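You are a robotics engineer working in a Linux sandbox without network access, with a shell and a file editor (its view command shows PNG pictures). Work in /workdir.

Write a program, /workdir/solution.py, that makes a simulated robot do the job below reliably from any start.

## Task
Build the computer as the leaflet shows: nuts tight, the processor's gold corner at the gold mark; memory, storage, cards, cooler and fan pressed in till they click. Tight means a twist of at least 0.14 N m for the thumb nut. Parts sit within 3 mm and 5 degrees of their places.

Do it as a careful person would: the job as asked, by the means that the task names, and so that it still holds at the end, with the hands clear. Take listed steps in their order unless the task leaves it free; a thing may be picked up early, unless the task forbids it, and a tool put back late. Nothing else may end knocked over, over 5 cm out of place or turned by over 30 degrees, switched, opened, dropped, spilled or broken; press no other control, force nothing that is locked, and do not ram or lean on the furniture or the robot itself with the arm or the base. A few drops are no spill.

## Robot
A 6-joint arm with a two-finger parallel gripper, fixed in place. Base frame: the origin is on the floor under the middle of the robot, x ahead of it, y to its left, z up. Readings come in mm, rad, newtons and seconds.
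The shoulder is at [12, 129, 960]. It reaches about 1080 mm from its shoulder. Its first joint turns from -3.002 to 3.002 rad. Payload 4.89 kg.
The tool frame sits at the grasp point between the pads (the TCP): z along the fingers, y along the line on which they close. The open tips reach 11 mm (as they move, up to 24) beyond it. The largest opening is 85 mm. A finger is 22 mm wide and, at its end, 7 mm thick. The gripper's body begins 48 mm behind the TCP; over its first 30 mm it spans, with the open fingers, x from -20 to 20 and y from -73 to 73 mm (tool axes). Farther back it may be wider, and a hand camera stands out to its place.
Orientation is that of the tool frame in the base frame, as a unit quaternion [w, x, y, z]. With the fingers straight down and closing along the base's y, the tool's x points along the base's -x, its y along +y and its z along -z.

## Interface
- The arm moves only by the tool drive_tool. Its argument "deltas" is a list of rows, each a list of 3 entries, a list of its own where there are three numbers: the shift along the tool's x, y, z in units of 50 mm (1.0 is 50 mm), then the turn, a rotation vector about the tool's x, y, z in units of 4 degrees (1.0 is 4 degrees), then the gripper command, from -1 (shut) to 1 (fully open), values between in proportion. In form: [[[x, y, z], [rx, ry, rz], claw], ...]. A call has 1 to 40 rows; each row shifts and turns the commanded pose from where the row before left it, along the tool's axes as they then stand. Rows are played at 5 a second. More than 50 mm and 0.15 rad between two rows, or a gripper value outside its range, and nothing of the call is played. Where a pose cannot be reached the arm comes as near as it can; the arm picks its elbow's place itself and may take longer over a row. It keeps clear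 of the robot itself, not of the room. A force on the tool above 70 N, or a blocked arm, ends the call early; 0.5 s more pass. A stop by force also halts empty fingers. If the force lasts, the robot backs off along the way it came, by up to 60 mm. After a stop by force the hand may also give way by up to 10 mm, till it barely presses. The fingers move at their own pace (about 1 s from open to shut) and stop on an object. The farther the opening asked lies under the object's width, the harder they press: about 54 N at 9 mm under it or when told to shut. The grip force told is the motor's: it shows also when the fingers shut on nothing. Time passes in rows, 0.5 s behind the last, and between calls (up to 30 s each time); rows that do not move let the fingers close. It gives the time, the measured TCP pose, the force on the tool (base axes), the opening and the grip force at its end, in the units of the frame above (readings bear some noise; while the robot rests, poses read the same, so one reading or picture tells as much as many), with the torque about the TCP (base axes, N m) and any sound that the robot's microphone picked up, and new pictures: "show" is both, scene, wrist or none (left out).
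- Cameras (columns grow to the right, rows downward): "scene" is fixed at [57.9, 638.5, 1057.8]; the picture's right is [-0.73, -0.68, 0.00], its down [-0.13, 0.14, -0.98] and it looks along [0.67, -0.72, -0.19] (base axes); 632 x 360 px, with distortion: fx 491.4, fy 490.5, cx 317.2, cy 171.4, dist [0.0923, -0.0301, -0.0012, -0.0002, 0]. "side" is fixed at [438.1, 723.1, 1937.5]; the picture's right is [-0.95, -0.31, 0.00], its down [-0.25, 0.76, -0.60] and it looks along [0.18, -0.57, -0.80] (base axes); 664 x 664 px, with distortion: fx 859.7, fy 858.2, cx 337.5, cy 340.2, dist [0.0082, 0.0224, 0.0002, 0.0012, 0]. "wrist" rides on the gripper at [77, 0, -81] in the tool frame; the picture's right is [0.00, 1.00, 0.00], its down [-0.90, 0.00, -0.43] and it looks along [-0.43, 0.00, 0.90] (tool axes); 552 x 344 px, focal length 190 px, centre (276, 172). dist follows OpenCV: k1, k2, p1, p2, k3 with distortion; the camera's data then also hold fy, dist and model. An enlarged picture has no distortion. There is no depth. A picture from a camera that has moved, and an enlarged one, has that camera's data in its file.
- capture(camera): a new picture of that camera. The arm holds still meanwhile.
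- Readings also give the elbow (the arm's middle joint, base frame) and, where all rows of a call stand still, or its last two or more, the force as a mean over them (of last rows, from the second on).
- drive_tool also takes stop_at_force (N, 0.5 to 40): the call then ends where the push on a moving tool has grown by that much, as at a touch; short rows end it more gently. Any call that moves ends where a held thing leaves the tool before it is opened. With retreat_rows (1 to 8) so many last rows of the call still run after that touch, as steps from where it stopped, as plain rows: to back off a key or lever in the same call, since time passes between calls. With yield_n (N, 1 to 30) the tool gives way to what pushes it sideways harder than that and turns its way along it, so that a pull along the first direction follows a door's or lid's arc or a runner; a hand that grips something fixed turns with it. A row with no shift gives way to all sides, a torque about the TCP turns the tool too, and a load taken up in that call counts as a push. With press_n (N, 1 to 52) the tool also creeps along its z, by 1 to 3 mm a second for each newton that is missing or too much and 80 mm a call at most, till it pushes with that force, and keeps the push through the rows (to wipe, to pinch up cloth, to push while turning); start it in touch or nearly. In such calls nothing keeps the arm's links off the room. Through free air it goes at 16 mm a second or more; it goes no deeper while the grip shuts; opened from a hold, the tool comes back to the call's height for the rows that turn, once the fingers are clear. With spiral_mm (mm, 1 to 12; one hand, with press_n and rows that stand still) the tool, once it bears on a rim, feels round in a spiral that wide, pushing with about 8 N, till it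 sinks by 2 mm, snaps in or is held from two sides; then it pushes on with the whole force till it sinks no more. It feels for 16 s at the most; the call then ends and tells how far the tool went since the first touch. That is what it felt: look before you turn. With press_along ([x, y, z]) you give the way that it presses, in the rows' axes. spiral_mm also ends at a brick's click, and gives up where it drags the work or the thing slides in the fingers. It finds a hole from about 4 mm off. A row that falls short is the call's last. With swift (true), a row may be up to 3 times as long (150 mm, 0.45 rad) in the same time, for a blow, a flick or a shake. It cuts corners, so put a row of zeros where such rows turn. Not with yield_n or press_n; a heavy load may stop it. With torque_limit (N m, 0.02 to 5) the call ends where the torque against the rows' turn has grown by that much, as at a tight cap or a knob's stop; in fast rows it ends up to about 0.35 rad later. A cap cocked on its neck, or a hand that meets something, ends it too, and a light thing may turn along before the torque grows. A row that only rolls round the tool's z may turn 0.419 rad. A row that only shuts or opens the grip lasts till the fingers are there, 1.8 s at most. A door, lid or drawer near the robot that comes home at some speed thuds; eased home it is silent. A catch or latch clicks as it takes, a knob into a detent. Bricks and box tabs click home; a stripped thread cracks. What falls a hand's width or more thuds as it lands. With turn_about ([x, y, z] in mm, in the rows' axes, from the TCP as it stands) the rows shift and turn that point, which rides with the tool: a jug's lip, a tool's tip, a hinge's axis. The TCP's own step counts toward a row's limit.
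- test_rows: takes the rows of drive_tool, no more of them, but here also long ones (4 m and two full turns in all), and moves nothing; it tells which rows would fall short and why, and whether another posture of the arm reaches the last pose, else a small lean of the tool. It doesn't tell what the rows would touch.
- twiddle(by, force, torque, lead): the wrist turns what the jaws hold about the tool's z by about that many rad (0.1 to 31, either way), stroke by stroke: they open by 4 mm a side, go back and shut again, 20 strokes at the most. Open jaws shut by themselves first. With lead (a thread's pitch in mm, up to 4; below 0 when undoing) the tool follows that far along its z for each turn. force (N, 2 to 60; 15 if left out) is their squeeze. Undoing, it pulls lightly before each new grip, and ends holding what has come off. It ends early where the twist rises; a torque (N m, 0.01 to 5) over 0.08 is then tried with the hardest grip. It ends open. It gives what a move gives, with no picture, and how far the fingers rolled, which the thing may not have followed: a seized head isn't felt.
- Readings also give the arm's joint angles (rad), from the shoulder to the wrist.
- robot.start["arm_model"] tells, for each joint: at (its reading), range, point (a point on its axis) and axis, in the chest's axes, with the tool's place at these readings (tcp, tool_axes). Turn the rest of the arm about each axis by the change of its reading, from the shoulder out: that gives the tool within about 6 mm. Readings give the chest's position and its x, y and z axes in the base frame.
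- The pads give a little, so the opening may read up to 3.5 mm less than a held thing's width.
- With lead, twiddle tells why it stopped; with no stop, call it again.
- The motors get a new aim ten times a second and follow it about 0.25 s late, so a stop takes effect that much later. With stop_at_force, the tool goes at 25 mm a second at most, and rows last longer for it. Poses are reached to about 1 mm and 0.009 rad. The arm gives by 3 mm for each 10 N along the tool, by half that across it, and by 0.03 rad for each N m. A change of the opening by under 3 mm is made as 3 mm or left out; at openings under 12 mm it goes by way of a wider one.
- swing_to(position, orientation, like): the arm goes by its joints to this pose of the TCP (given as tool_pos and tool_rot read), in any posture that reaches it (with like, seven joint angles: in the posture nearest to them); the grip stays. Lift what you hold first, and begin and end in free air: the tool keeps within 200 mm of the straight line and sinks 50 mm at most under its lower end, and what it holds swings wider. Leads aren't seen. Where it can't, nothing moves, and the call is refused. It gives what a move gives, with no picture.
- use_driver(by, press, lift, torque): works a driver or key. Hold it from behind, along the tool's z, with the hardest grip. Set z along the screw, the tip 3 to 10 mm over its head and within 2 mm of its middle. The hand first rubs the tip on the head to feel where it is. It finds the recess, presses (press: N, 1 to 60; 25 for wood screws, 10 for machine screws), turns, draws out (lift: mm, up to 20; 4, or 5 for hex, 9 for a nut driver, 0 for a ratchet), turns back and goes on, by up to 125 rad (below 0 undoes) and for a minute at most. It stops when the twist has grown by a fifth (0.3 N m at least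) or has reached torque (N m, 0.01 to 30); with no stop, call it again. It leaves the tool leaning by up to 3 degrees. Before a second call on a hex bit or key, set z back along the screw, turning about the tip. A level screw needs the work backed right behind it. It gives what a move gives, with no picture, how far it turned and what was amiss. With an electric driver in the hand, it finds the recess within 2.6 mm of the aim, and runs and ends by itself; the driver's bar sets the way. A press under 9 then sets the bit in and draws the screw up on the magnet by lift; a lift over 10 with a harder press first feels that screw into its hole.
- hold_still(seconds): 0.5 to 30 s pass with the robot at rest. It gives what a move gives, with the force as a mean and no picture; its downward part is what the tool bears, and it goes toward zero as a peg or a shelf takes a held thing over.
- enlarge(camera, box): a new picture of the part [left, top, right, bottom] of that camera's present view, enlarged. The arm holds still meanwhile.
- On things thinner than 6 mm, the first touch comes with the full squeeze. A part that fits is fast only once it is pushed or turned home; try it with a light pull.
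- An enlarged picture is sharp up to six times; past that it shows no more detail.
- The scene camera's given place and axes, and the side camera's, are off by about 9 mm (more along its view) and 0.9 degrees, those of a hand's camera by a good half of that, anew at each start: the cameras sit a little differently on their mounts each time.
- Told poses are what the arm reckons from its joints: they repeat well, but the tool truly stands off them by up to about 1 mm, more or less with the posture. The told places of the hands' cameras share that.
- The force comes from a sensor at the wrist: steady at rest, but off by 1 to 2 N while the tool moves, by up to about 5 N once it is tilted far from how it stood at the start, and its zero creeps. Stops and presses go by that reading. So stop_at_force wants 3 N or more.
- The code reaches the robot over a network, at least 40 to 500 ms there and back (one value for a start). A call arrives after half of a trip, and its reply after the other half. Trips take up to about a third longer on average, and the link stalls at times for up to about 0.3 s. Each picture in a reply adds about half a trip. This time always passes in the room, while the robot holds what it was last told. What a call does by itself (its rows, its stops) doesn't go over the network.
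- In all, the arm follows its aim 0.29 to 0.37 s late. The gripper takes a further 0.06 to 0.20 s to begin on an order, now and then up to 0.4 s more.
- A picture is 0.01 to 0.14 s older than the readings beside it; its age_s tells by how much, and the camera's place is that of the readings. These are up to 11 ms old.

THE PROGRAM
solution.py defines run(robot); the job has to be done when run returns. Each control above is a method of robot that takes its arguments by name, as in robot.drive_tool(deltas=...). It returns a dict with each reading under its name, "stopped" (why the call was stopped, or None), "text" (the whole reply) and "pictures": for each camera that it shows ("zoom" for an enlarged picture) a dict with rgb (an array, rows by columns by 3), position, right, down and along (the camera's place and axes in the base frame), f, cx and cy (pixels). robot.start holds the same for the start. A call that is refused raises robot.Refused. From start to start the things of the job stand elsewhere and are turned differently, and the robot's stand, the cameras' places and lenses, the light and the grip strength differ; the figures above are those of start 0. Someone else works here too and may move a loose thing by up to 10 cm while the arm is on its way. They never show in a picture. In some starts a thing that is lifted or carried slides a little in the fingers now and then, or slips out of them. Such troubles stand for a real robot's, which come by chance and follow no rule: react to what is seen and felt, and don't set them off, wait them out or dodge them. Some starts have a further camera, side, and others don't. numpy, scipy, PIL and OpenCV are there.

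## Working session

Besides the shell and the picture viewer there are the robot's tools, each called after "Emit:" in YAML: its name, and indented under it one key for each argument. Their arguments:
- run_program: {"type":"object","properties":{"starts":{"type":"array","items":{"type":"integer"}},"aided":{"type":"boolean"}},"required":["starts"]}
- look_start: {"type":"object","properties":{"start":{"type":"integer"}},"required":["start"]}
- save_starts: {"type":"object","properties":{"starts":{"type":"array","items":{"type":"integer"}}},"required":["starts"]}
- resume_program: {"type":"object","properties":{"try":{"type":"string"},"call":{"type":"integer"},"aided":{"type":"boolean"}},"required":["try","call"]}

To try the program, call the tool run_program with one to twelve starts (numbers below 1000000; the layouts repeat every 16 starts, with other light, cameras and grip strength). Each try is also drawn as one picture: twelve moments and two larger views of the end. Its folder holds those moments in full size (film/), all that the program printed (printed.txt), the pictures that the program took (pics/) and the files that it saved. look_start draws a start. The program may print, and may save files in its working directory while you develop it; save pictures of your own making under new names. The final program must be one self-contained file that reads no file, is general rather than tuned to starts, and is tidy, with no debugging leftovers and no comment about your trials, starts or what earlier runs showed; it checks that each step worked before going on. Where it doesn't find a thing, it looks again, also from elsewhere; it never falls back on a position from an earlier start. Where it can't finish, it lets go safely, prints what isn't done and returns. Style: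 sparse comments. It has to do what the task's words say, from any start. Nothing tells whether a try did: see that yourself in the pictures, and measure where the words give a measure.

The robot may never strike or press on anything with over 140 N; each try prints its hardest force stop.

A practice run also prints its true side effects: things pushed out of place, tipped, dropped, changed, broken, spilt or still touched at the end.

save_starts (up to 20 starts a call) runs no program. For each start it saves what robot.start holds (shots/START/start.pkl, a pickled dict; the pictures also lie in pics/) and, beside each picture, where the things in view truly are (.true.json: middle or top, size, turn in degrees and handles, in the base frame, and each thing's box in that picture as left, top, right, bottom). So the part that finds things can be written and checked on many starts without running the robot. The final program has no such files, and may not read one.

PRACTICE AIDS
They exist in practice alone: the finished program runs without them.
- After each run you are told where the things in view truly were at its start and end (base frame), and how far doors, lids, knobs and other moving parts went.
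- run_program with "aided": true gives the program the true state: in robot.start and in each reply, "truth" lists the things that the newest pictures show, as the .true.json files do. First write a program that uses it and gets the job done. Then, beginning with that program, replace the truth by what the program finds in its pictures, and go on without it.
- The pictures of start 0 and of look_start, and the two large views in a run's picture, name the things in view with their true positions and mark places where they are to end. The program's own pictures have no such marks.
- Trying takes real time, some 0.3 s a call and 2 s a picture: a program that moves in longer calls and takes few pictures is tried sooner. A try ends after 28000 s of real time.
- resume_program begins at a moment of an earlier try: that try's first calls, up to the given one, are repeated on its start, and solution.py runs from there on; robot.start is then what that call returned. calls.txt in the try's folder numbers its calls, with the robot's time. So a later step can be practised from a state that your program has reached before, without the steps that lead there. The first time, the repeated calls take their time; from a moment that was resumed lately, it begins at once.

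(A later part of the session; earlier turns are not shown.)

```bash
cd /workdir; cat src/c_parts.py; 
```

```text
# ---------------------------------------------------------------- the parts

STUDS = [(-99, -94), (99, -94), (99, 94), (-99, 94)]
TRAY_HEIGHT, STUD_TOP, SPACER_HEIGHT, BOARD_TOP, PAD_HEIGHT = 10.0, 27.5, 14.0, 1.6, 12.0
BAY, DRIVE_SLOT = (152.5, 0), (207.6, 0)
SOCKET, STORAGE_FRAME, LONG_SLOT, SHORT_SLOT = (-20, 35), (-25, -31.2), (-29.8, -56.3), (-39.9, -97.3)
MEMORY_SLOTS = [(50.3, 25.8), (75.3, 25.8)]
RACK_SLOTS = {'memory stick 1': (0, -68, 64, 0.9, 7), 'memory stick 2': (0, -28, 64, 0.9, 7),
              'network card': (-65, 18, 20, 1, 16), 'graphics card': (-15, 73, 42, 1, 7),
              'drive': (40, 18, 50, 3.7, 15)}
RACK_PLACES = {name: (x, y, 0) for name, (x, y, *_) in RACK_SLOTS.items()}


def tray_shape():
    s = Shape(3).rect(-117.5, 226.6, -113, 113, 0).solid(-117.5, 226.6, -113, 113, -TRAY_HEIGHT, 0)
    for x, y in STUDS:
        s.rod(x, y, 1, STUD_TOP - 2, 2.4).solid(x - 2, x + 2, y - 2, y + 2, 0, STUD_TOP)
    s.paint(PALE, (-80, 0, 80), (-90, 0, 90), 0).paint(DARK, (202.3, 213), (-40, -15, 15, 40), 18)
    return s.walls(*BAY, 20.7, 75.6, 2.9, 0, 16).walls(*DRIVE_SLOT, 4.1, 50.6, 2.5, 0, 18)


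def rack_shape():
    s = Shape(3).rect(-95, 95, -85, 85, 0).solid(-95, 95, -85, 85, -3, 0).box(-60, 61, 58, 64.3, 0, 10, foot=False)
    for x, y, length, opening, height in RACK_SLOTS.values():
        for side in (-1, 1):
            s.box(x - length, x + length, *sorted((y + side * opening, y + side * (opening + 6))), 0, height, foot=False)
    return s.paint(BLUE, (-85, -40, 0, 40, 85), (-80, -48, -5, 40), 0)


def leaflet_shape():
    s = Shape(6).rect(-210, 210, 0, 310, 0).solid(-215, 215, -2, 325, -6, 0)
    return s.paint(PALE, (-206, 206), (20, 60, 120), 0).paint(PALE, np.linspace(-200, 200, 7), 4, 0)


def board_shape():
    s = Shape().rect(-110, 110, -105, 105, BOARD_TOP).solid(-110, 110, -105, 105, 0, BOARD_TOP)
    for x, y in STUDS:
        s.circle((x, y, BOARD_TOP), 3.1)
    s.box(-109.1, -85.3, -44.7, 54.3, BOARD_TOP, 30.7).box(94.3, 105.4, -30, 30, BOARD_TOP, 15.1)
    s.box(36.3, 66, -92.3, -82.3, BOARD_TOP, 9)
    x, y = SOCKET
    s.box(x - 22.6, x + 22.6, y - 26.9, y + 26.9, BOARD_TOP, 4.2).rect(x - 17.1, x + 17.1, y - 20.6, y + 20.6, 4.7)
    s.rect(x - 5, x + 5, y - 6.1, y + 6.1, 4.7)
    for side in (-1, 1):
        s.box(*sorted((x + 19.3 * side, x + 22 * side)), y - 25.7, y + 25.7, 4.2, 6.6, foot=False)
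        for end in (y - 25.7, y + 23):
            s.box(*sorted((x + 11.3 * side, x + 19.3 * side)), end, end + 2.7, 4.2, 6.6, foot=False)
        post = x + 34 * side
        s.drum(post, y, BOARD_TOP, 15, 4.9).rod(post, y, 15, 24, 2.5).solid(post - 2, post + 2, y - 2, y + 2, 15, 26)
    for k in range(8):
        s.circle((-74, 72 - 11 * k, 9.1), 2.9).solid(-76.3, -71.7, 69.7 - 11 * k, 74.3 - 11 * k, BOARD_TOP, 9.1)
    s.walls(*STORAGE_FRAME, 40.5, 11.5, 2, BOARD_TOP, 4)
    s.walls(*LONG_SLOT, 42.5, 1.3, 2.5, BOARD_TOP, 7.8).walls(*SHORT_SLOT, 10.4, 1.2, 2.4, BOARD_TOP, 7.8)
    for slot in MEMORY_SLOTS:
        s.walls(*slot, 1.1, 64.3, 2.5, BOARD_TOP, 8.1)
    s.paint(GOLD, (x - 11, x + 11), (y - 14, y + 14), 4.7).paint(PALE, 100, (-20, 0, 20), 15.1)
    return s.paint(GREEN, (-70, 30, 90), (-75, -48, 100), BOARD_TOP)


def ring_shape(radius, foot, top, colour):
    s = Shape(1).drum(0, 0, foot, top, radius).circle((0, 0, top), 2.9).solid(-4, 4, -4, 4, 0, top)
    face, side = 0.35 * (radius + 2.9), 0.71 * radius
    return s.paint(colour, (-face, face), (-face, face), top).paint(colour, (-side, side), (-side, side), (7, 11))


def processor_shape():
    s = Shape(1).box(-18.6, 18.6, -22.5, 22.5, 0, 1.2).box(-15.5, 15.5, -18.2, 18.2, 1.2, 4.2)
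    return s.paint(GREEN, (-12, 0, 12), (-20.6, 20.6), 1.2).paint(GOLD, (-13.5, -12), (-16, -14.5), 4.2)


def pad_shape():
    return Shape(1.5).box(-28, 28, -30.2, 30.2, 0, 1.8).paint(BLUE, (-25, 25), (-27, 0, 27), 1.8)


def storage_shape():
    s = Shape(2.5).box(-39.9, 39.9, -10.9, 10.9, 0, 6).paint(COPPER, (-35, -12, 12, 35), (-6, -2, 2, 6), 14)
    for y in range(-10, 11, 4):
        s.box(-39.9, 39.9, y - 1, y + 1, 6, 14, foot=False)
    return s


def memory_shape():
    s = Shape(1.5).box(-66.3, 66.3, -2.8, 2.8, 7, 35.5).box(-50, 50, -3.1, 3.1, 29.5, 36)
    s.paint(PALE, (-40, -20, 20, 40), 0, 36).paint(NAVY, (-58, 58), 0, 35.5).paint(PALE, (-40, 0, 40), (-3.1, 3.1), 33)
    s.paint(NAVY, (-60, -30, 0, 30, 60), (-2.8, 2.8), (12, 24))
    return s.box(-64, 64, -0.7, 0.7, 0, 7)


def cooler_shape():
    s = Shape().box(-20, 20, -22, 22, 0, 5.8).box(-42, 42, -9, 9, 5.8, 8.7).box(-20, 20, -41.4, 41.4, 31.3, 105)
    s.box(20, 48.9, -43, 43, 26.8, 29.8).solid(-11, 11, -20, 20, 8.7, 31.3)
    for side in (-1, 1):
        s.circle((34 * side, 0, 5.8), 3.1).circle((34 * side, 0, 8.7), 3.1)
        s.box(20, 48.9, *sorted((40.5 * side, 43 * side)), 29.8, 64.3, foot=False)
        s.box(46.2, 48.9, *sorted((34.7 * side, 40.5 * side)), 29.8, 64.3, foot=False)
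        s.circle((9, 28.5 * side, 105), 3).circle((-9, 28.5 * side, 105), 3)
    s.paint(COPPER, (-12, 0, 12), (-22, 22), 3).paint(COPPER, (-12, 12), (-14, 14), 0)
    s.paint(COPPER, (-9, 9), (-28.5, 28.5), 105)
    return s.paint(DARK, (27, 42), (-43, 43), (36, 58)).paint(DARK, 35, (-25, 0, 25), (26.8, 29.8))


def fan_shape():
    s = Shape().box(-12.5, 12.5, -39.7, 39.7, -39.7, 39.7)
    s.paint(BROWN, (-12.5, 12.5), (-14, 0, 14), (-14, 0, 14)).paint(PALE, (-12.5, 12.5), (-35, 35), (-35, 35))
    s.paint(PALE, 0, (-25, 25), (-39.7, 39.7)).paint(PALE, 0, (-39.7, 39.7), (-25, 25))
    return s.circle((-12.5, 0, 0), 37.7, Y, Z).circle((12.5, 0, 0), 37.7, Y, Z)


def graphics_shape():
    s = Shape(1.5).box(-50, 85, -0.8, 0.8, 8, 68).box(-44.5, 81.5, -15.5, -0.8, 10, 68).rect(-40, 78, -15.4, -3, 68.2)
    s.paint(COPPER, (-30, 0, 30, 70), -9, 68.2).paint(DARK, (-40, 18, 77), -15.5, (16, 58))
    return s.box(-52, -50, -17.2, 1.5, 8, 77).box(-42, 42, -0.8, 0.8, 0, 8)


def network_shape():
    s = Shape(1).box(-35, 25, -0.8, 0.8, 8, 58).box(-20, 15, -3.8, -0.8, 25, 53)
    s.paint(RED, (-28, 20), (-0.8, 0.8), (20, 35, 50))
    return s.box(-37, -35, -5.8, 1.8, 8, 70).box(-10, 10, -0.8, 0.8, 0, 8)


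def drive_shape():
    s = Shape(1.5).box(-49.8, 49.8, -3.5, 3.5, 0, 69.7)
    for y in (-3.5, 3.5):
        s.loop([(-35.3, y, 24.7), (35.3, y, 24.7), (35.3, y, 61.5), (-35.3, y, 61.5)])
    return s.paint(GOLD, (-25, 0, 25), (-3.5, 3.5), 57).paint(DARK, (-43, 43), (-3.5, 3.5), (30, 60))


def supply_shape():
    s = Shape().box(-19.7, 19.7, -74.8, 74.8, 0, 81.7).paint(DARK, (-12, 12), (-65, -22, 22, 65), 81.7)
    return s.paint(DARK, (-19.7, 19.7), (-65, 65), (15, 70)).paint(DARK, 0, (-74.8, 74.8), (15, 70))


UPRIGHT = np.eye(4)
OVER = turn(X, np.pi)
SIDES = [turn(X, side * 90 * DEG) for side in (-1, 1)]
END = turn(Y, 90 * DEG)
COOLER_SIDES = [turn(Y, -0.045) @ side for side in SIDES]


class Part:
    """A thing on the bench. Rests are the turns in which it can lie. Each sign is a way it may be laid out: its turn,
    the point whose colour (cue) gives it away, and how far that point may be from the patch of colour, whose area
    lies within bounds. Fold is its symmetry about its own vertical, 0 if it is round."""

    def __init__(self, name, shape, fold, rests, cue=None, bounds=None, signs=()):
        self.name, self.shape, self.fold, self.rests = name, shape, fold, rests
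        self.cue, self.bounds, self.signs = cue, bounds, signs
        self.kind = name.rstrip(' 1234')
        self.T, self.last, self.fixed, self.racked = None, None, False, False
        self.alike = [turn(Z, a) for a in np.linspace(0, 2 * np.pi, fold or 18, endpoint=False)]
        if self.kind == 'fan':
            self.alike = [half @ turn(X, k * np.pi / 2) for half in self.alike for k in range(4)]
        if self.kind == 'spacer':
            self.alike += [shift(z=SPACER_HEIGHT) @ OVER @ S for S in self.alike]

    @property
    def middle(self):
        return apply(self.T, self.shape.middle)

    @property
    def radius(self):
        return np.linalg.norm(self.shape.corners(UPRIGHT) - self.shape.middle, axis=1).max()

    def yaws(self, rest, count):
        """Evenly spaced turns about the vertical, without those that leave it lying as before."""
        if not self.fold and abs(rest[2, 2]) > 0.99:
            return [0.0]
        twice = any(gap(pose(rotation=(rest @ S)[:3, :3]), turn(Z, np.pi) @ rest)[1] < 0.01 for S in self.alike)
        return np.arange(count // (1 + twice)) * 2 * np.pi / count

    def forget(self):
        self.T, self.last, self.racked = None, self.last if self.T is None else self.middle, False

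    def resting(self, rest):
        """The pose in which it lies that way on the origin."""
        x, y, _ = apply(rest, self.shape.middle)
        return shift(-x, -y, -self.shape.corners(rest)[:, 2].min()) @ rest


def make_parts():
    parts = [
        Part('tray', tray_shape(), 1, [], BLACK, (1100, 6000), [(UPRIGHT, (*DRIVE_SLOT, 10), 12)]),
        Part('rack', rack_shape(), 1, [], BLUE, (15000, 60000), [(UPRIGHT, (0, 0, 0), 40)]),
        Part('mainboard', board_shape(), 1, [UPRIGHT], GOLD, (700, 3000), [(UPRIGHT, (*SOCKET, 4.7), 6)]),
        Part('pad', pad_shape(), 2, [], BLUE, (300, 8000), [(UPRIGHT, (0, 0, 2), 14)]),
        Part('processor', processor_shape(), 1, [UPRIGHT, OVER], GOLD, (15, 150), [(UPRIGHT, (-12.5, -15, 4.2), 5)]),
        Part('storage module', storage_shape(), 2, [UPRIGHT, SIDES[0], OVER], COPPER, (900, 5000),
             [(UPRIGHT, (0, 0, 9), 14)]),
        Part('fan', fan_shape(), 2, [END, UPRIGHT], BROWN, (400, 8000),
             [(END, (-10, 0, 0), 16), (UPRIGHT, (0, 0, 0), 24)]),
        Part('power supply', supply_shape(), 2, [UPRIGHT, END, SIDES[0]], BLACK, (3000, 45000),
             [(UPRIGHT, (0, 0, 50), 50)]),
        Part('memory stick 1', memory_shape(), 2, SIDES[:1]),
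        Part('memory stick 2', memory_shape(), 2, SIDES[:1]),
        Part('network card', network_shape(), 1, SIDES),
        Part('graphics card', graphics_shape(), 1, SIDES),
        Part('drive', drive_shape(), 2, SIDES[:1])]
    for k in range(1, 5):
        parts += [Part(f'nut {k}', ring_shape(10.4, 5.6, 14.8, RED), 0, [UPRIGHT, END, OVER], RED, (120, 1100),
                       [(UPRIGHT, (0, 0, 9), 8)]),
                  Part(f'spacer {k}', ring_shape(6.4, 0, SPACER_HEIGHT, GOLD), 0, [UPRIGHT, END], GOLD, (40, 600),
                       [(UPRIGHT, (0, 0, 8), 6)])]
    parts.append(Part('cooler', cooler_shape(), 1, [UPRIGHT, *COOLER_SIDES, END, turn(Y, -77 * DEG), OVER], COPPER,
                      (15, 4000), [(side, (0, 0, 10), 22) for side in COOLER_SIDES]
                      + [(UPRIGHT, (9, 28.5, 105), 6), (UPRIGHT, (0, 0, 8), 22)]))
    return {part.name: part for part in parts}


class Seat:
    """Where a part belongs on its base. It meets its guides at depth above that, and is in them below inside.
    A tall part is slid to and fro to find a slot; one that has to pass close by its base is held aside till then."""

    def __init__(self, name, base, T, depth, inside, clicks=False, slot=False, aside=0.0):
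        self.name, self.base, self.T, self.depth, self.inside = name, base, T, depth, inside
        self.clicks, self.slot, self.aside = clicks, slot, aside


def make_seats():
    """In the order of the leaflet."""
    across, board_level = 90 * DEG, SPACER_HEIGHT + BOARD_TOP
    seats = [Seat(f'spacer {k}', 'tray', shift(*stud), STUD_TOP, 3) for k, stud in enumerate(STUDS, 1)]
    seats.append(Seat('mainboard', 'tray', shift(z=SPACER_HEIGHT), STUD_TOP - SPACER_HEIGHT, 3))
    seats += [Seat(f'nut {k}', 'tray', shift(*stud, board_level), STUD_TOP - board_level, 8.5)
              for k, stud in enumerate(STUDS, 1)]
    seats.append(Seat('storage module', 'mainboard', shift(*STORAGE_FRAME, BOARD_TOP), 2.4, 2, clicks=True))
    seats.append(Seat('processor', 'mainboard', shift(*SOCKET, 4.6), 2.0, 1.3))
    seats += [Seat(f'memory stick {k}', 'mainboard', flat(*slot, BOARD_TOP, across), 8.6, 3.4, clicks=True, slot=True)
              for k, slot in enumerate(MEMORY_SLOTS, 1)]
    return seats + [
        Seat('cooler', 'mainboard', shift(*SOCKET, 8.8), 13.4, 7, clicks=True),
        Seat('fan', 'cooler', shift(33.3, 0, 69.5), 35.5, 16, clicks=True, slot=True, aside=6),
        Seat('network card', 'mainboard', shift(*SHORT_SLOT, BOARD_TOP), 8.6, 3.8, clicks=True, slot=True),
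        Seat('graphics card', 'mainboard', shift(*LONG_SLOT, BOARD_TOP), 8.6, 3.6, clicks=True, slot=True),
        Seat('drive', 'tray', flat(*DRIVE_SLOT, 0, across), 18.0, 2.5, slot=True),
        Seat('power supply', 'tray', shift(*BAY), 16.0, 3)]
```

```bash
cd /workdir; cat src/d_arm.py; 
```

```text
# ---------------------------------------------------------------- the arm

CAMERA = pose((77.1, 0, -81.7), [[0, -0.90288, -0.42989], [1, 0, 0], [0, -0.42989, 0.90288]])
DOWN = pose(rotation=np.diag([-1.0, 1, -1]))
SHOULDER = np.array([60.0, 0, 960])
UPPER_ARM, FOREARM, WRIST_SIDE, WRIST_AHEAD, WRIST_TO_TCP = 425.0, 392.0, 134.0, 100.0, 242.0
UPPER_ARM_SIDE, PEDESTAL_ROOM = 138.0, 335.0
FULL_OPEN = 85.0
GIVE = 0.15


def hand(yaw, tilt=0.0):
    """The tool's turn with the camera looking toward yaw and the fingers leaning that way by tilt."""
    return turn(Z, yaw) @ turn(Y, -tilt) @ DOWN


def bearing(point):
    return np.arctan2(point[1] - SHOULDER[1], point[0] - SHOULDER[0])


def tip_reach(width):
    return np.interp(width, (0, 15, 25, 40, 55, 70, 85.3), (24.3, 24.6, 24.3, 23.0, 20.4, 16.5, 11.1))


@functools.lru_cache(None)
def hand_shape(width):
    s, half, tip = Shape(), width / 2, tip_reach(width)
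    bent = 0.8 * (1 - width / FULL_OPEN)
    knuckle = 37 + 31.5 * np.cos(bent) + 4 * np.sin(bent), -93 + 31.5 * np.sin(bent) - 4 * np.cos(bent)
    joint = half + 32, tip - 49
    middle = (joint[0] + knuckle[0]) / 2, (joint[1] + knuckle[1]) / 2
    for x, inner, outer, back, front in (
            (6, half, half + 7.3, tip - 38, tip), (9.3, half, half + 7.3, tip - 38, tip - 1.7),
            (11, half, half + 7.3, tip - 38, tip - 5), (7.5, half + 7, half + 14.5, tip - 42, tip - 6),
            (14, half + 1, half + 20, tip - 50, tip - 37), (19.5, half + 1, joint[0], tip - 60, tip - 42)):
        s.solid(-x, x, inner, outer, back, front).solid(-x, x, -outer, -inner, back, front)
    for y, back, front in ((max(joint[0], middle[0]), middle[1], -48),
                           (max(knuckle[0], middle[0]), knuckle[1] - 7, min(middle[1] + 5, -48))):
        s.solid(-20, 20, -y, y, back, front)
    s.solid(-39, 39, -28, 28, -290, -88).solid(-28, 28, -42, 42, -290, -70)
    return s.solid(-57, -28, -25, 25, -135, -80)


CAMERA_BODY = Shape().solid(63, 102, -17, 17, -123, -77).solid(30, 70, -8, 8, -138, -105)


def posture(T):
    """Joint angles, spare reach, and the points along the arm for a tool pose; None if out of reach."""
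    z = T[:3, 2]
    wrist = T[:3, 3] - WRIST_TO_TCP * z - SHOULDER
    radius = np.hypot(*wrist[:2])
    if radius < 2 * WRIST_SIDE:
        return None
    pan = np.arctan2(wrist[1], wrist[0]) - np.arcsin(WRIST_SIDE / radius)
    out, left = np.array([np.cos(pan), np.sin(pan), 0]), np.array([-np.sin(pan), np.cos(pan), 0])
    if abs(z @ left) > 0.93:
        return None
    ahead = unit(cross(z, left))
    inner = wrist - WRIST_AHEAD * ahead - WRIST_SIDE * left
    span = np.linalg.norm(inner)
    spare = UPPER_ARM + FOREARM - span
    if spare < 1 or span < 200 or (inner[2] < -50 and inner @ out < PEDESTAL_ROOM):
        return None
    bend = np.arccos((span ** 2 - UPPER_ARM ** 2 - FOREARM ** 2) / (2 * UPPER_ARM * FOREARM))
    lift = np.arctan2(inner @ out, inner[2]) - np.arctan2(FOREARM * np.sin(bend), UPPER_ARM + FOREARM * np.cos(bend))
    pitch = lift + bend + np.arctan2(ahead[2], ahead @ out)
    roll = np.arctan2(T[:3, 1] @ ahead, T[:3, 1] @ cross(ahead, z))
    if not -1.0 < pitch < 4.65:
        return None
    elbow = UPPER_ARM * (np.sin(lift) * out + np.cos(lift) * Z)
    joints = np.array([pan, lift, bend, pitch, np.arccos(z @ left), roll])
    points = [UPPER_ARM_SIDE * left, elbow + UPPER_ARM_SIDE * left, elbow, inner, inner + WRIST_SIDE * left, wrist]
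    return joints, spare, SHOULDER + np.array(points)


def tool_pose(joints):
    pan, lift, bend, pitch, swing, roll = joints
    out, left = np.array([np.cos(pan), np.sin(pan), 0]), np.array([-np.sin(pan), np.cos(pan), 0])
    upper, fore = (np.sin(a) * out + np.cos(a) * Z for a in (lift, lift + bend))
    ahead = np.cos(pitch - lift - bend) * out + np.sin(pitch - lift - bend) * Z
    z = np.cos(swing) * left + np.sin(swing) * cross(left, ahead)
    y = np.sin(roll) * ahead + np.cos(roll) * cross(ahead, z)
    wrist = SHOULDER + UPPER_ARM * upper + FOREARM * fore + WRIST_SIDE * left + WRIST_AHEAD * ahead
    return pose(wrist + WRIST_TO_TCP * z, np.stack([cross(y, z), y, z], 1))


def between(A, B, step=44.0, angle=0.13):
    """Poses on the straight line from A to B, without A."""
    distance, turned = gap(A, B)
    count = max(1, int(np.ceil(max(distance / step, turned / angle))))
    return [blend(A, B, t) for t in np.arange(1, count + 1) / count]


def polyline(*poses, step=44.0, angle=0.13):
    return [T for A, B in zip(poses, poses[1:]) if not np.allclose(A, B) for T in between(A, B, step, angle)]


def sweep(A, B, step):
    """Poses from A to B with all joints turning evenly."""
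    a, b = posture(A)[0], posture(B)[0]
    coarse = [tool_pose(a + t * (b - a)) for t in np.linspace(0, 1, 7)]
    count = 1 + int(6 * max(np.max(np.divide(gap(P, Q), (step, 0.12))) for P, Q in zip(coarse, coarse[1:])))
    return [tool_pose(a + t * (b - a)) for t in np.arange(1, count + 1) / count]


def followable(path):
    """Whether the arm reaches all these poses without unwinding its wrist on the way."""
    postures = [posture(T) for T in path]
    if any(found is None for found in postures):
        return False
    rolls = np.array([found[0][5] for found in postures])
    return np.abs(rolls).max() < 3.03 and np.abs(np.diff(rolls)).max(initial=0) < 1


def lifted(T, height=0.0, least=0):
    """T raised by height, and drawn in toward the robot by least; then moved in, out or up as its reach needs."""
    inward = -unit((T[:3, 3] - SHOULDER) * (1, 1, 0))
    for more in range(0, 300, 4):
        for way in (inward, Z, -inward):
            up = shift(*(inward * least + way * more + Z * height)) @ T
            found = posture(up)
            if found is not None and found[1] >= 3:
                return up
    raise Failed('a place is out of reach')


def hand_boxes(T, width):
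    return np.concatenate([hand_shape(round(width)).boxes(T), CAMERA_BODY.boxes(T)])


def robot_boxes(T, width):
    points = (posture(T) or posture(lifted(T)))[2]
    links = []
    for a, b, radius in zip(points, points[1:], (62, 62, 48, 48, 48)):
        along = unit(b - a)
        across = unit(cross(along, (0.1, 0.2, 1)))
        links.append([(a + b) / 2, along, across, cross(along, across), (np.linalg.norm(b - a) / 2 + 45, radius, radius)])
    return np.concatenate([hand_boxes(T, width), links])


def robot_screens(T, width):
    return [(Shape().solid(*np.c_[-box[4] - 1, box[4] + 1].ravel()), pose(box[0], box[1:4].T))
            for box in robot_boxes(T, width)]


def lowest(boxes):
    return (boxes[:, 0, 2] - np.abs(boxes[:, 1:4, 2] * boxes[:, 4]).sum(1)).min()


def clearance(A, B, most=30.0):
    """A lower bound of the distance between two sets of boxes, negative where they overlap."""
    offset = B[None, :, 0] - A[:, None, 0]
    outside = np.maximum(np.abs(np.einsum('abk,bjk->abj', offset, B[:, 1:4])) - B[:, 4], 0)
    i, j = np.nonzero(np.linalg.norm(outside, axis=2) < most + np.linalg.norm(A[:, 4], axis=1)[:, None])
    if not len(i):
        return most
    a, b = A[i, 1:4], B[j, 1:4]
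    crossed = np.cross(a[:, :, None], b[:, None]).reshape(-1, 9, 3)
    axes = np.concatenate([a, b, crossed / (np.linalg.norm(crossed, axis=2, keepdims=True) + 1e-9)], 1)
    spans = np.concatenate([a * A[i, 4, :, None], b * B[j, 4, :, None]], 1)
    apart = np.abs(axes @ offset[i, j, :, None])[..., 0] - np.abs(axes @ spans.transpose(0, 2, 1)).sum(2)
    return min(most, np.where(np.abs(axes).sum(2) > 0.5, apart, -np.inf).max(1).min())


class Camera:
    """A camera's lens as told, and the corrections found for its place (mount) and its colour cast (white)."""

    def __init__(self, name, picture):
        self.name, self.told, self.size = name, camera_pose(picture), np.array(picture['rgb'].shape[1::-1], float)
        self.f, self.centre = picture['f'], np.array([picture['cx'], picture['cy']])
        self.distortion = picture.get('dist', (0, 0))[:2]
        self.mount, self.white = np.eye(4), np.ones(3)

    def frame(self, told, points, margin, most):
        """The zoom and the middle of a picture that holds these points with a margin around them."""
        local = apply(inv(told @ self.mount), points)
        depth = np.maximum(local[:, 2:], 20)
        slope = local[:, :2] / depth
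        spread = np.minimum((slope ** 2).sum(1, keepdims=True), 1)
        uv = self.f * slope * (1 + self.distortion[0] * spread + self.distortion[1] * spread ** 2) + self.centre
        border = self.f * margin / depth
        low, high = np.maximum((uv - border).min(0), 0), np.minimum((uv + border).max(0), self.size)
        return min(most, *(self.size / np.maximum(high - low, 1))), (low + high) / 2

    def balance(self, views):
        white = np.median([view.rgb[::4, ::4] for view in views], axis=(0, 1, 2))
        self.white[:] = white / white.mean()


class Arm:
    """Tracks the commanded pose (aim) beside the measured one (at), and counts the catches heard to hold."""

    def __init__(self, robot):
        self.robot = robot
        pictures = robot.start['pictures']
        pictures = {**pictures, **LENSES}  # dev
        self.wrist, self.scene = Camera('wrist', pictures['wrist']), Camera('scene', pictures['scene'])
        self.caught, self.settled, self.least_width = 0, 1, 0
        self.read(robot.start)
        self.aim, self.opening = self.at.copy(), FULL_OPEN

    def read(self, reply):
        w, x, y, z = reply['tool_rot']
        self.at = pose(reply['tool_pos'], Rotation.from_quat([x, y, z, w]).as_matrix())
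        self.width, self.text, self.stopped = reply['width'], reply['text'], reply['stopped']
        self.force, self.torque = np.array(reply.get('mean force', reply['ft_force'])), np.array(reply['wrist_torque'])
        self.grip_force = reply['grip_force']  # dev
        self.listen(reply)

    def listen(self, reply):
        for line in reply['text'].splitlines():
            if line.startswith('heard'):
                self.caught += line.count('snap') - line.count('pop')

    def play(self, path, **options):
        """Drives through the poses; False if something stopped it."""
        for first in range(0, len(path), 40):
            part = [self.aim] + path[first:first + 40]
            steps = [as_six(inv(A) @ B) for A, B in zip(part, part[1:])]
            claw = float(np.clip(2 * self.opening / FULL_OPEN - 1, -1, 1))
            rows = [[(s[:3] / 50).tolist(), (s[3:] / (4 * DEG)).tolist(), claw] for s in steps]
            try:
                self.read(self.robot.drive_tool(deltas=rows, **options))
            except self.robot.Refused as refusal:
                raise Failed(f'a move was refused: {refusal}') from None
            log('play', self, part, options)  # dev
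            self.aim = part[-1]
            short = bool(self.stopped) or 'out of reach' in self.text
            if short or 'press_n' in options:
                self.aim, self.settled = self.at.copy(), 0
            if "on the row's line" in self.text:
                fine = [T for A, B in zip(part, part[1:]) for T in between(A, B, 0.2, 0.002)]
                self.aim = min(fine, key=lambda T: np.dot(gap(T, self.at), (1, 30)))
            if self.least_width > 0 and (self.width < self.least_width or 'left the tool' in self.text):
                raise Lost('it slipped from the fingers')
            if short:
                return False
        return True

    def line(self, *targets, step=44.0, angle=0.13, rest=0, **options):
        return self.play(polyline(self.aim, *targets, step=step, angle=angle) + [targets[-1]] * rest, **options)

    def glide(self, path):
        """A move through free air that ends at rest. Where it ends tells what the arm truly aims at."""
        goal = path[-1]
        for _ in range(3):
            if not self.play(path + [goal]):
                raise Failed('the arm was stopped on its way')
            distance, angle = gap(self.at, goal)
            off = distance > 1.8 or angle > 0.018
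            self.settled = 1 if off else min(self.settled + 1, 4)
            self.aim = blend(self.aim, self.at, 1 / self.settled)
            if not off:
                break
            path = between(self.aim, goal)

    def move(self, *targets, step=44.0):
        self.glide(polyline(self.aim, *targets, step=step) or [self.aim])

    def push(self, force, rows, sideways=(0, 0, 0), **options):
        """Pushes straight down till the wrist reads that force, and meanwhile shifts sideways."""
        path = [shift(*np.multiply(sideways, (k + 1) / rows)) @ self.aim for k in range(rows)]
        self.play(path, press_n=float(np.clip(force, 1, 52)), press_along=(-self.aim[2, :3]).tolist(), **options)

    def press(self, force, idle):
        """Brings the downward push to that force and gives way to side loads; idle is the reading in free air."""
        more, along = idle[2] + force - self.force[2], self.aim[:3, 2]
        side = (self.force - idle) * (1, 1, 0)
        side *= min(1, np.linalg.norm(side) / 4)
        self.push(idle[2] + force, 2 + int(abs(more) / 6), GIVE * (side - more * along[2] * along * (1, 1, 0)))

    def ease(self, idle):
        for _ in range(3):
            if self.force[2] > max(1, idle[2] + 1) + 2.5:
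                self.press(1, idle)

    def grip(self, opening):
        self.opening = float(np.clip(opening, 0, FULL_OPEN))
        self.play([self.aim] * 2)

    def shoot(self, camera, zoom, at):
        half = camera.size / 2 / max(zoom, 1.01)
        at = np.clip(at, half, camera.size - half)
        reply = self.robot.enlarge(camera=camera.name, box=np.r_[at - half, at + half].tolist())
        self.listen(reply)
        return reply['pictures']['zoom']

    def look(self, zoom=1.0, at=(0, 0)):
        """A picture from the hand's camera, enlarged about a pixel."""
        screens = [(hand_shape(round(self.width)), self.at)]
        view = View(self.shoot(self.wrist, zoom, at), self.at, screens, self.wrist.mount, self.wrist.white)
        log('look', self, view)  # dev
        return view

    def look_at(self, points, margin=8.0):
        return self.look(*self.wrist.frame(self.at @ CAMERA, points, margin, 5))

    def watch(self, points, margin):
        """A picture of these points from the fixed camera, with a mount of its own."""
        picture = self.shoot(self.scene, *self.scene.frame(self.scene.told, points, margin, 6))
        view = View(picture, self.at, robot_screens(self.at, self.width), self.scene.mount.copy(), self.scene.white)
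        log('look', self, view, True)  # dev
        return view
```

```bash
cd /workdir; cat src/e_bench.py src/f_grips.py; 
```

```text
# ---------------------------------------------------------------- what stands where

DESK_GUESS = 740.0
ROOM = (Shape().solid(-1500, 540, -265, 600, -100, -TRAY_HEIGHT).solid(535, 640, -900, 600, -100, 1500)
        .solid(-900, -470, 5, 95, -TRAY_HEIGHT, 35))
LEAFLET_LEAN = turn(X, 62 * DEG)


class Bench:
    """The parts with their poses, as far as they are known, and the search for them in pictures."""

    def __init__(self):
        self.parts = make_parts()
        self.tray, self.rack, self.board = (self.parts[name] for name in ('tray', 'rack', 'mainboard'))
        self.tray.fixed = self.rack.fixed = True
        self.scenery = []

    @property
    def desk(self):
        return DESK_GUESS if self.tray.T is None else self.tray.T[2, 3] - TRAY_HEIGHT

    def loose(self):
        return [part for part in self.parts.values() if not part.fixed]

    def others(self, *without):
        return self.scenery + [(p.shape, p.T) for p in self.parts.values() if p.T is not None and p not in without]

    def obstacles(self, *without):
        room = [] if self.tray.T is None else [(ROOM, self.tray.T)]
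        floor = Shape().solid(-2000, 2000, -2000, 2000, 0, self.desk - (0 if not room else 60))
        return np.concatenate([shape.boxes(T) for shape, T in self.others(*without) + room + [(floor, np.eye(4))]])

    def on_desk(self, point):
        if self.tray.T is None:
            return np.hypot(*point[:2]) < 1300
        x, y, _ = apply(inv(self.tray.T), point)
        return -620 < x < 540 and -300 < y < 330

    def relief(self, points, part):
        """The level distance from each point to each solid of the other things, and the solids' tops."""
        boxes = np.concatenate([shape.boxes(T) for shape, T in self.others(part)])
        offset = np.einsum('pbk,bjk->pbj', (points[:, None] - boxes[:, 0]) * (1, 1, 0), boxes[:, 1:4])
        tops = boxes[:, 0, 2] + np.abs(boxes[:, 1:4, 2] * boxes[:, 4]).sum(1)
        return np.linalg.norm(np.maximum(np.abs(offset) - boxes[:, 4], 0), axis=2), tops

    def free_spots(self, part, avoid=None):
        """The three best places on the desk for the part, with their costs."""
        local = np.array([(x, y, -TRAY_HEIGHT) for x in range(-440, 500, 15) for y in range(-220, 120, 15)])
        grid = apply(self.tray.T, local)
        room = np.min([self.relief(grid, part)[0].min(1), local[:, 1] + 255, 510 - local[:, 0], local[:, 0] + 460], 0)
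        reach = np.linalg.norm((grid - SHOULDER)[:, :2], axis=1)
        cost = np.linalg.norm((grid - part.middle)[:, :2], axis=1) / 200 + np.maximum(0, np.abs(reach - 690) - 110) / 50
        cost += np.maximum(0, part.radius + 30 - room) / 12
        if avoid is not None:
            cost += np.maximum(0, part.radius + 160 - np.linalg.norm((grid - avoid)[:, :2], axis=1)) / 10
        spots = []
        for _ in range(3):
            best = cost.argmin()
            spots.append((cost[best], grid[best]))
            cost[np.linalg.norm(grid - grid[best], axis=1) < 90] = np.inf
        return [(extra - spots[0][0], spot) for extra, spot in spots]

    def ledges(self, part, rest):
        """Places near the corners of the power supply's top where a flat part can lie and stick out."""
        supply = self.parts['power supply']
        size = np.ptp(part.shape.corners(rest), axis=0)
        if supply.T is None or supply.T[2, 2] < 0.99 or size[2] > 20 or not part.fold or part.kind == 'storage module':
            return []
        inset = np.minimum(size[:2].min() / 4, supply.shape.high[0, :2])
        return [supply.T @ flat(*(supply.shape.high[0] - (*inset, 0)) * (x, y, 1), k * np.pi / 2) @ part.resting(rest)
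                for x in ((-1, 1) if inset[0] < 17 else (0,)) for y in (-1, 1) for k in range(4)]

    def stops(self, part, avoid=None):
        """Poses in which the part can be put down, as (cost, number of its rest, pose), the cheapest first."""
        others = np.concatenate([shape.boxes(T) for shape, T in self.others(part)])
        spots, stops = self.free_spots(part, avoid), []
        for k, rest in enumerate(part.rests):
            for cost, spot in spots:
                poses = [flat(*spot, yaw_of(self.tray.T) + yaw) @ part.resting(rest) for yaw in part.yaws(rest, 12)]
                stops += [(cost + min(k, 1), k, T) for T in poses if clearance(part.shape.boxes(T), others, 8) >= 8]
            stops += [(2, -1 - k, T) for T in self.ledges(part, rest)]
        return sorted(stops, key=lambda stop: stop[0])

    def guesses(self, part, views, level):
        """Rough poses and search frames, one for each sign and each unexplained patch of the part's colour."""
        grounds = self.tray, self.rack, self.board, self.parts['pad']
        standing, all_others = self.others(part, *grounds), self.others(part)
        for rest, anchor, span in part.signs:
            height = apply(rest, anchor)[2] - part.shape.corners(rest)[:, 2].min()
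            tried = []
            for view in views:
                for middle in view.blobs(part.cue, level + height, *part.bounds):
                    if not self.on_desk(middle) or any(np.linalg.norm(middle - other) < span for other in tried):
                        continue
                    behind = view.on_level(view.project(middle[None]), level)
                    if not view.blocked(middle[None], all_others)[0] and not view.blocked(behind, standing)[0]:
                        tried.append(middle)
                        yield shift(*middle), shift(*anchor) @ inv(rest), span

    def find(self, part, views, shape=None):
        """The best fit of the part as it is laid out, anywhere in these views, or None."""
        shape, others = shape or part.shape, self.others(part)
        sectors = 8 // part.fold if part.fold else 1
        rough = []
        for place, frame, span in self.guesses(part, views, self.desk):
            spans, grain = (span, span, 0, 0, 0, np.pi / 8 if part.fold else 0), np.clip(span / 4, 1.5, 5)
            fits = [Fit(shape, place @ turn(Z, k * np.pi / 4) @ inv(frame), views, PLANAR, others, frame)
                    for k in range(sectors)]
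            rough += [(fit.search(spans, grain), grain) for fit in fits]
        best, least = None, 0.45
        for fit, grain in sorted(rough, key=lambda pair: -pair[0].score)[:8]:
            fit.search((grain, grain, 0, 0, 0, 0.08 if part.fold else 0), 1.5).refine((2, 1, 0.5))
            quality = fit.quality()
            say('    cand', part.name, fit.T[:3, 3].round(), round(fit.score, 2), round(fit.support, 2), round(fit.colour_match(), 2), fit.seen, round(quality, 2))  # dev
            if quality > least:
                best, least = fit, quality
        return best

    def find_leaflet(self, views):
        self.scenery = []
        start = self.tray.T @ shift(60, 195, -TRAY_HEIGHT) @ LEAFLET_LEAN
        fit = Fit(leaflet_shape(), start, views, (50, 50, 1e-3, 0.05, 1e-6, 1), self.others(), inv(LEAFLET_LEAN))
        fit.search((140, 65, 0, 0, 0, 0.2), 7).refine((4, 2, 1))
        say('leaflet', as_six(inv(self.tray.T) @ fit.T @ inv(LEAFLET_LEAN)), fit.support, fit.colour_match())  # dev
        self.scenery = [(fit.shape, fit.T if fit.support > 0.5 else start @ fit.frame @ shift(y=-50) @ LEAFLET_LEAN)]

    def find_rack(self, views):
        stocked = rack_shape()
        for name, place in RACK_PLACES.items():
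            stocked.include(self.parts[name].shape, place)
        fit = self.find(self.rack, views, shape=stocked)
        if fit is not None:
            self.rack.T = fit.T
            for name, place in RACK_PLACES.items():
                self.parts[name].T, self.parts[name].racked = fit.T @ shift(*place), True
        return fit

    def find_loose(self, views):
        """Looks for all that lies on the desk and has no known place."""
        pad = self.parts['pad']
        for part in self.loose():
            if part.T is None:
                fit = self.find_on_pad(views) if part.name == 'processor' and pad.T is not None else None
                if part.name in RACK_PLACES:
                    fit = self.find_in_rack(part, views)
                    part.racked = fit is not None
                fit = fit or self.find(part, views)
                if fit is not None:
                    part.T = fit.T
                say('found', part.name, None if fit is None else (as_six(fit.T), round(fit.quality(), 2)))  # dev

    def find_in_rack(self, part, views):
        if self.rack.T is None:
            return None
        T = self.rack.T @ shift(*RACK_PLACES[part.name])
        fit = Fit(part.shape, T, views, (30, 2, 1, 0.03, 1e-6, 0.02), self.others(part))
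        fit.search((30, 2, 0, 0, 0, 0), 1).refine()
        return fit if fit.quality() > 0.45 else None

    def find_on_pad(self, views):
        processor, pad = self.parts['processor'], self.parts['pad']
        fits = [Fit(processor.shape, pad.T @ flat(0, 0, PAD_HEIGHT, k * np.pi / 2), views, PLANAR, self.others(processor))
                .search((8, 8, 0, 0, 0, 0.3), 1.5).refine() for k in range(4)]
        best = max(fits, key=Fit.quality)
        return best if best.quality() > 0.45 else None

    def levels(self, point, part):
        """The heights on which a fallen part may rest around the point."""
        ring = part.radius * 0.6 * np.exp(2j * np.pi * np.arange(12) / 12)
        apart, tops = self.relief(point + np.c_[np.r_[0, ring.real], np.r_[0, ring.imag], np.zeros(13)], part)
        low, high = np.percentile(np.where(apart < 1, tops, self.desk).max(1), (20, 80))
        return [low] if high < low + 4 else [low, min(high, low + 15)]

    def seeds(self, part, views, near, radius):
        """Points around which to search for a fallen part, and how far: patches of its colour if it is small,
        else tiles all over the area."""
        if not part.fold:
            level, seeds = self.desk + 12, []
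            small = [(p.shape, p.T) for p in self.parts.values() if not p.fold and p.T is not None]
            for view in views:
                for middle in view.blobs(part.cue, level, *part.bounds):
                    if self.on_desk(middle) and not view.blocked(middle[None], small)[0]:
                        if all(np.linalg.norm(middle - other) > 10 for other, _ in seeds):
                            seeds.append((middle, 14))
            return seeds
        if near is None:
            return []
        steps = np.arange(-(radius // 40) * 40, radius + 1, 40)
        tiles = [np.r_[near[:2] + (x, y), self.desk] for x in steps for y in steps if np.hypot(x, y) <= radius]
        return [(tile, 20) for tile in tiles if self.on_desk(tile)]

    def locate(self, part, views, seeds, poses):
        """The best fit of a fallen part, lying or leaning in any way near a seed, or near one of the poses; or None."""
        others, rough = self.others(part), []
        grain = np.clip(part.radius / 12, 2, 5)
        for seed, span in seeds:
            for level in self.levels(seed, part):
                for rest in part.rests:
                    lying, yaws = part.resting(rest), part.yaws(rest, 8)
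                    spans = (span, span, 0, 0, 0, np.pi / 8 if len(yaws) > 1 else 0)
                    rough += [Fit(part.shape, flat(*seed[:2], level, yaw) @ lying, views, FREE, others, inv(lying))
                              .search(spans, grain) for yaw in yaws]
        rough = sorted(rough, key=lambda fit: -fit.score)[:10]
        rough += [Fit(part.shape, T, views, FREE, others, shift(*part.shape.middle) @ inv(pose(rotation=T[:3, :3])))
                  for T in poses]
        fits = []
        for fit in rough:
            fit.start = fit.T
            fit.search((grain, grain, 2 * grain, 0.25, 0.25, 0), grain).search((2, 2, 2, 0.05, 0.05, 0.05), 2)
            fits.append(fit.refine((2, 1, 0.5)))
            say('    cand', part.name, apply(fit.T, part.shape.middle).round(), fit.T[2, :3], round(fit.score, 2), round(fit.support, 2), round(fit.colour_match(), 2), fit.seen, round(fit.quality(), 2))  # dev
        best = max(fits, key=Fit.quality, default=None)
        return best if best is not None and best.quality() > 0.45 else None


# ---------------------------------------------------------------- where to take hold

PAD_DEPTH, TIP_ROOM = 10.0, 0.7
TILTS = (0, 8, -8, 15, -15, 22, -22, 30, -30)
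STEEP = TILTS + (38, -38, 45, -45, 52, -52, 60, -60, 68, -68)
STOP_COST, GOOD_ENOUGH, RACK_LIFT = 5.0, 8.0, 32.0


class Grip:
    """The tool's pose in a part's frame, with the fingers' ends around a point. A grip that feels is taken with the
    fingertips resting on what lies under the part; only one that seats may put the part in its place."""

    def __init__(self, point, rotation, width, gape, cost, feels=False, seats=True):
        self.point, self.width, self.gape, self.cost, self.feels, self.seats = point, width, gape, cost, feels, seats
        self.pads = shift(z=tip_reach(width) - PAD_DEPTH)
        self.T = shift(*point) @ rotation @ inv(self.pads)
        self.label = (np.round(point).astype(int).tolist(), rotation[:3, 2].round(1).tolist(), 'xyz'[np.abs(rotation[:3, 1]).argmax()])  # dev

    def opening(self, angle=0.0):
        return min(FULL_OPEN, self.width + self.gape + 30 * abs(angle))


def grips(points, width, gape, yaws=(0,), tilts=TILTS, cost=0.0, feels=False):
    """Grips from above at these points, of which the first is the best."""
    return [Grip(point, hand(yaw * DEG, tilt * DEG), width, gape,
                 cost + abs(tilt) / 15 + np.linalg.norm(np.subtract(point, points[0])) / 12, feels)
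            for point in points for yaw in yaws for tilt in tilts]


def pinches(bounds, axis, gape=8.0, cost=3.0, seats=True):
    """Grips across a box, from all round the closing axis, that keep the fingertips short of its far faces."""
    low, high = np.reshape(bounds, (3, 2)).T
    middle, half, found = (low + high) / 2, (high - low) / 2, []
    for angle in np.radians(np.arange(0, 360, 15)):
        way = (np.cos(angle) * np.roll(axis, 1) + np.sin(angle) * np.roll(axis, 2)).round(6)
        ahead, aside = np.abs(way), np.sqrt(1 - way ** 2)
        tips = np.max([(PAD_DEPTH - back) * ahead + side * aside for back, side in ((0, 6), (1.7, 9.3), (5, 11))], 0)
        point = middle - np.sign(way) * np.maximum(tips + TIP_ROOM - half, 0)
        point -= way * max(0, (half / np.maximum(ahead, 1e-6)).min() - 22)
        feels = bool(np.any((half < tips + 1) & (ahead > 0.2)))
        for y in (axis, -axis):
            rotation = pose(rotation=np.stack([cross(y, way), y, way], 1))
            found.append(Grip(point, rotation, 2 * half @ axis, gape, cost, feels, seats))
    return found


GRIPS = {
    'spacer': grips([(0, 0, 13)], 12.8, 12) + pinches((-6.4, 6.4, -6.4, 6.4, 0, 14), Y),
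    'nut': [grip for tilt in TILTS for grip in grips([(0, 0, 13 + abs(tilt) / 14)], 20.8, 7, tilts=[tilt])]
    + pinches((-10.4, 10.4, -10.4, 10.4, 2, 14.8), Y, seats=False),
    'mainboard': grips([(-97.2, y, 20) for y in (4, -12, 20)], 23.8, 9, (90, -90)),
    'processor': grips([(0, 0, PAD_DEPTH + 1.2 + TIP_ROOM)], 36.4, 4.4, (0, 180), TILTS[:3], feels=True)
    + pinches((-18.6, 18.6, -22.5, 22.5, 0, 4.2), X, 6, 4, False)
    + pinches((-18.6, 18.6, -22.5, 22.5, 0, 4.2), Y, 6, 4, False)
    + [Grip((0, 21.5 * end, 2.1), turn(Z, (1 - end) * np.pi / 2) @ turn(X, np.pi / 2) @ turn(Z, roll), 4.2, 10, 4,
            seats=False) for end in (-1, 1) for roll in (0, np.pi)],
    'storage module': grips([(x, 0, z) for z in (14, 17) for x in (0, 14, -14, 28, -28)], 21.8, 8)
    + grips([(0, 0, 14)], 79.8, 6, (90,), cost=4)
    + [grip for axis in (X, Y, Z) for grip in pinches((-39.9, 39.9, -10.9, 10.9, 0, 14), axis, 6, 4, False)],
    'memory stick': grips([(x, 0, 30) for x in (0, 15, -15, 30, -30, 42, -42)], 6.2, 9, (0,), STEEP)
    + [grip for x in (0, 30, -30) for grip in pinches((x - 36, x + 36, -3.1, 3.1, 0, 36), Z, 8, 3 + abs(x) / 20, False)],
    'graphics card': grips([(x, -7.3, z) for z in (59, 66) for x in (5, -10, 20, -25, 35, -36)], 16.3, 10, (0, 180), STEEP)
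    + pinches((-40, 40, -15.5, 0.8, 0, 68), Z, seats=False) + pinches((43, 81, -15.5, 0.8, 8, 68), Z, 8, 5, False),
    'network card': grips([(x, -1.5, z) for z in (50, 44, 55) for x in (0, -9, 6)], 4.6, 9, (0, 180), STEEP)
    + pinches((-20, 15, -3.8, -0.8, 25, 53), Z, 6, 3, False) + pinches((-20, 15, -3.8, -0.8, 25, 53), X, 6, 3, False)
    + pinches((-20, 15, -3.8, 0.8, 0, 58), Z, 6, 4, False),
    'drive': grips([(x, 0, z) for z in (58, 66) for x in (0, 15, -15, 30, -30)], 7, 10, (0,), STEEP)
    + pinches((-49.8, 49.8, -3.5, 3.5, 0, 69.7), Z, seats=False),
    'power supply': grips([(0, y, 66) for y in (0, 12, -12)], 39.4, 12, (90,), STEEP)
    + pinches((-19.7, 19.7, -74.8, 74.8, 0, 81.7), Z, 4, 4, False)
    + pinches((-19.7, 19.7, -74.8, 74.8, 0, 81.7), X, seats=False),
    'cooler': grips([(0, y, 90) for y in (0, 12, -12, 24, -24)], 40, 12, (90, -90), STEEP)
    + pinches((-20, 20, -41.4, 41.4, 60, 105), X, 8, 4, False) + pinches((-20, 20, -41.4, 41.4, 66, 105), Y, 3, 5, False),
    'fan': grips([(x, 0, 22) for x in (0, 2, -2)], 79.5, 6, (0,), STEEP)
    + pinches((-12.5, 12.5, -39.7, 39.7, -39.7, 39.7), Y, 6, 4, False)
    + pinches((-12.5, 12.5, -39.7, 39.7, -39.7, 39.7), X, 8, 4, False)}


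def strain(tool, shut, width, rise, obstacles):
    """How awkward the pose is for the hand, shut or at that width: near the end of its reach, or near other things."""
    spare, roll, back = np.inf, 0.0, tool @ shift(z=-40)
    if tool[2, 2] > 0.1:
        return np.inf
    for T in (raised(tool, rise), tool, back):
        found = posture(T)
        if found is None or found[1] < 4 or abs(found[0][5]) > 2.85:
            return np.inf
        spare, roll = min(spare, found[1]), max(roll, abs(found[0][5]))
    if clearance(np.r_[robot_boxes(tool, width), hand_boxes(tool, shut)], obstacles, 1) < 0.1:
        return np.inf
    room = clearance(robot_boxes(raised(tool, 5), width), obstacles, 6)
    if room < 1 or clearance(robot_boxes(back, width), obstacles, 3) < 2:
        return np.inf
    return 0.7 * (6 - room) + 0.1 * max(0, 15 - spare) + 0.2 * roll + 2 * (1 + tool[2, 2])


class Stance:
    """A grip on a part at one of its like poses. Where the arm can't reach a true grip, the jaws may stand askew
    by a little; the part lines up with them as it is lifted."""

    def __init__(self, grip, T, askew=np.zeros(3)):
        self.grip, self.T, self.askew, self.cost = grip, T, askew, np.inf
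        self.angle = np.linalg.norm(askew)
        self.opening = grip.opening(self.angle)

    def tool(self):
        if not self.angle:
            return self.T @ self.grip.T
        point = shift(*apply(self.T, self.grip.point))
        return point @ turn(self.askew) @ inv(point) @ self.T @ self.grip.T


class Place:
    """A pose that a part has or may be given, and the best stance there for each grip. Onward is the cost of the way
    from there to the goal."""

    def __init__(self, part, T, obstacles, rise=20.0, choices=None, onward=0.0):
        self.part, self.T, self.obstacles, self.rise, self.onward = part, T, obstacles, rise, onward
        self.choices, self.stances = choices, {}

    def leeways(self, T, grip):
        """Turns by which the jaws may stand askew, with their costs."""
        axis, angles, rate = Z, (), 0
        if self.T is self.part.T and self.part.racked:
            angles, rate = range(2, 34, 2), 0.3
        elif self.T is self.part.T and grip.seats and not grip.feels and abs((T @ grip.T)[2, 1]) < 0.5:
            axis, angles, rate = unit(cross((T @ grip.T)[:3, 1], Z)), (2, 4, 6, 8, 11, 14), 1.0
        return [(np.zeros(3), 0)] + [(axis * side * a * DEG, 1 + rate * a) for a in angles for side in (1, -1)]

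    def stance(self, grip):
        if grip not in self.stances:
            best, ground = Stance(grip, self.T), self.part.shape.corners(self.T)[:, 2].min()
            for S in self.part.alike if self.choices is None or grip in self.choices else ():
                for askew, extra in self.leeways(self.T @ S, grip):
                    if extra < best.cost:
                        stance = Stance(grip, self.T @ S, askew)
                        width = stance.opening if self.choices is None else min(stance.opening, grip.width + 5)
                        tool = raised(stance.tool(), 1.5 * (grip.feels and self.choices is None))
                        if tool[2, 3] > ground - 5:
                            stance.cost = extra + strain(tool, grip.width, width, self.rise, self.obstacles)
                        best = min(best, stance, key=lambda stance: stance.cost)
            self.stances[grip] = best
        return self.stances[grip]


@functools.cache
def usable(part):
    """The grips in which the hand keeps clear of the part itself, the best first."""
    own = part.shape.boxes(UPRIGHT)
    return [grip for grip in sorted(GRIPS[part.kind], key=lambda grip: grip.cost)
            if clearance(hand_boxes(grip.T, grip.opening()), own, 1) > 0.5]


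def best_leg(start, end, least=np.inf, known=None):
    """The cost of the way from one place by the other to the goal, if under least, and the stances at both.
    The place whose stances are known best is asked first."""
    found = least, None, None
    for grip in usable(start.part):
        cost = grip.cost + end.onward
        for place in (start, end) if known is start else (end, start):
            cost += place.stance(grip).cost if cost < found[0] else 0
        if cost < found[0]:
            found = cost, start.stance(grip), end.stance(grip)
    return found


def plan(part, goal, obstacles, stops):
    """The cost and both stances of the next leg of a part's way, which may lead by up to three stops."""
    here, targets, places = Place(part, part.T, obstacles, RACK_LIFT if part.racked else 20), [goal], None
    best = best_leg(here, goal) + (True,)
    for _ in range(3):
        if best[0] < GOOD_ENOUGH or (places and best[1] is not None):
            break
        places = places or [(STOP_COST + cost, rest, Place(part, T, obstacles)) for cost, rest, T in stops()]
        reached = {}
        for extra, rest, place in places:
            if extra < best[0] and place not in targets:
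                place.onward = extra + min(best_leg(place, target, best[0] - extra)[0] for target in targets)
                if place.onward < best[0]:
                    reached.setdefault(rest, []).append(place)
                    best = min(best, best_leg(here, place, best[0], here) + (False,), key=lambda leg: leg[0])
        targets = [place for alike in reached.values() for place in sorted(alike, key=lambda p: p.onward)[:2]]
        if not targets:
            break
    say('PLAN', part.name, best[1] and (best[1].grip.label, round(best[1].angle / DEG)), round(best[0], 1), best[3])  # dev
    return best
```

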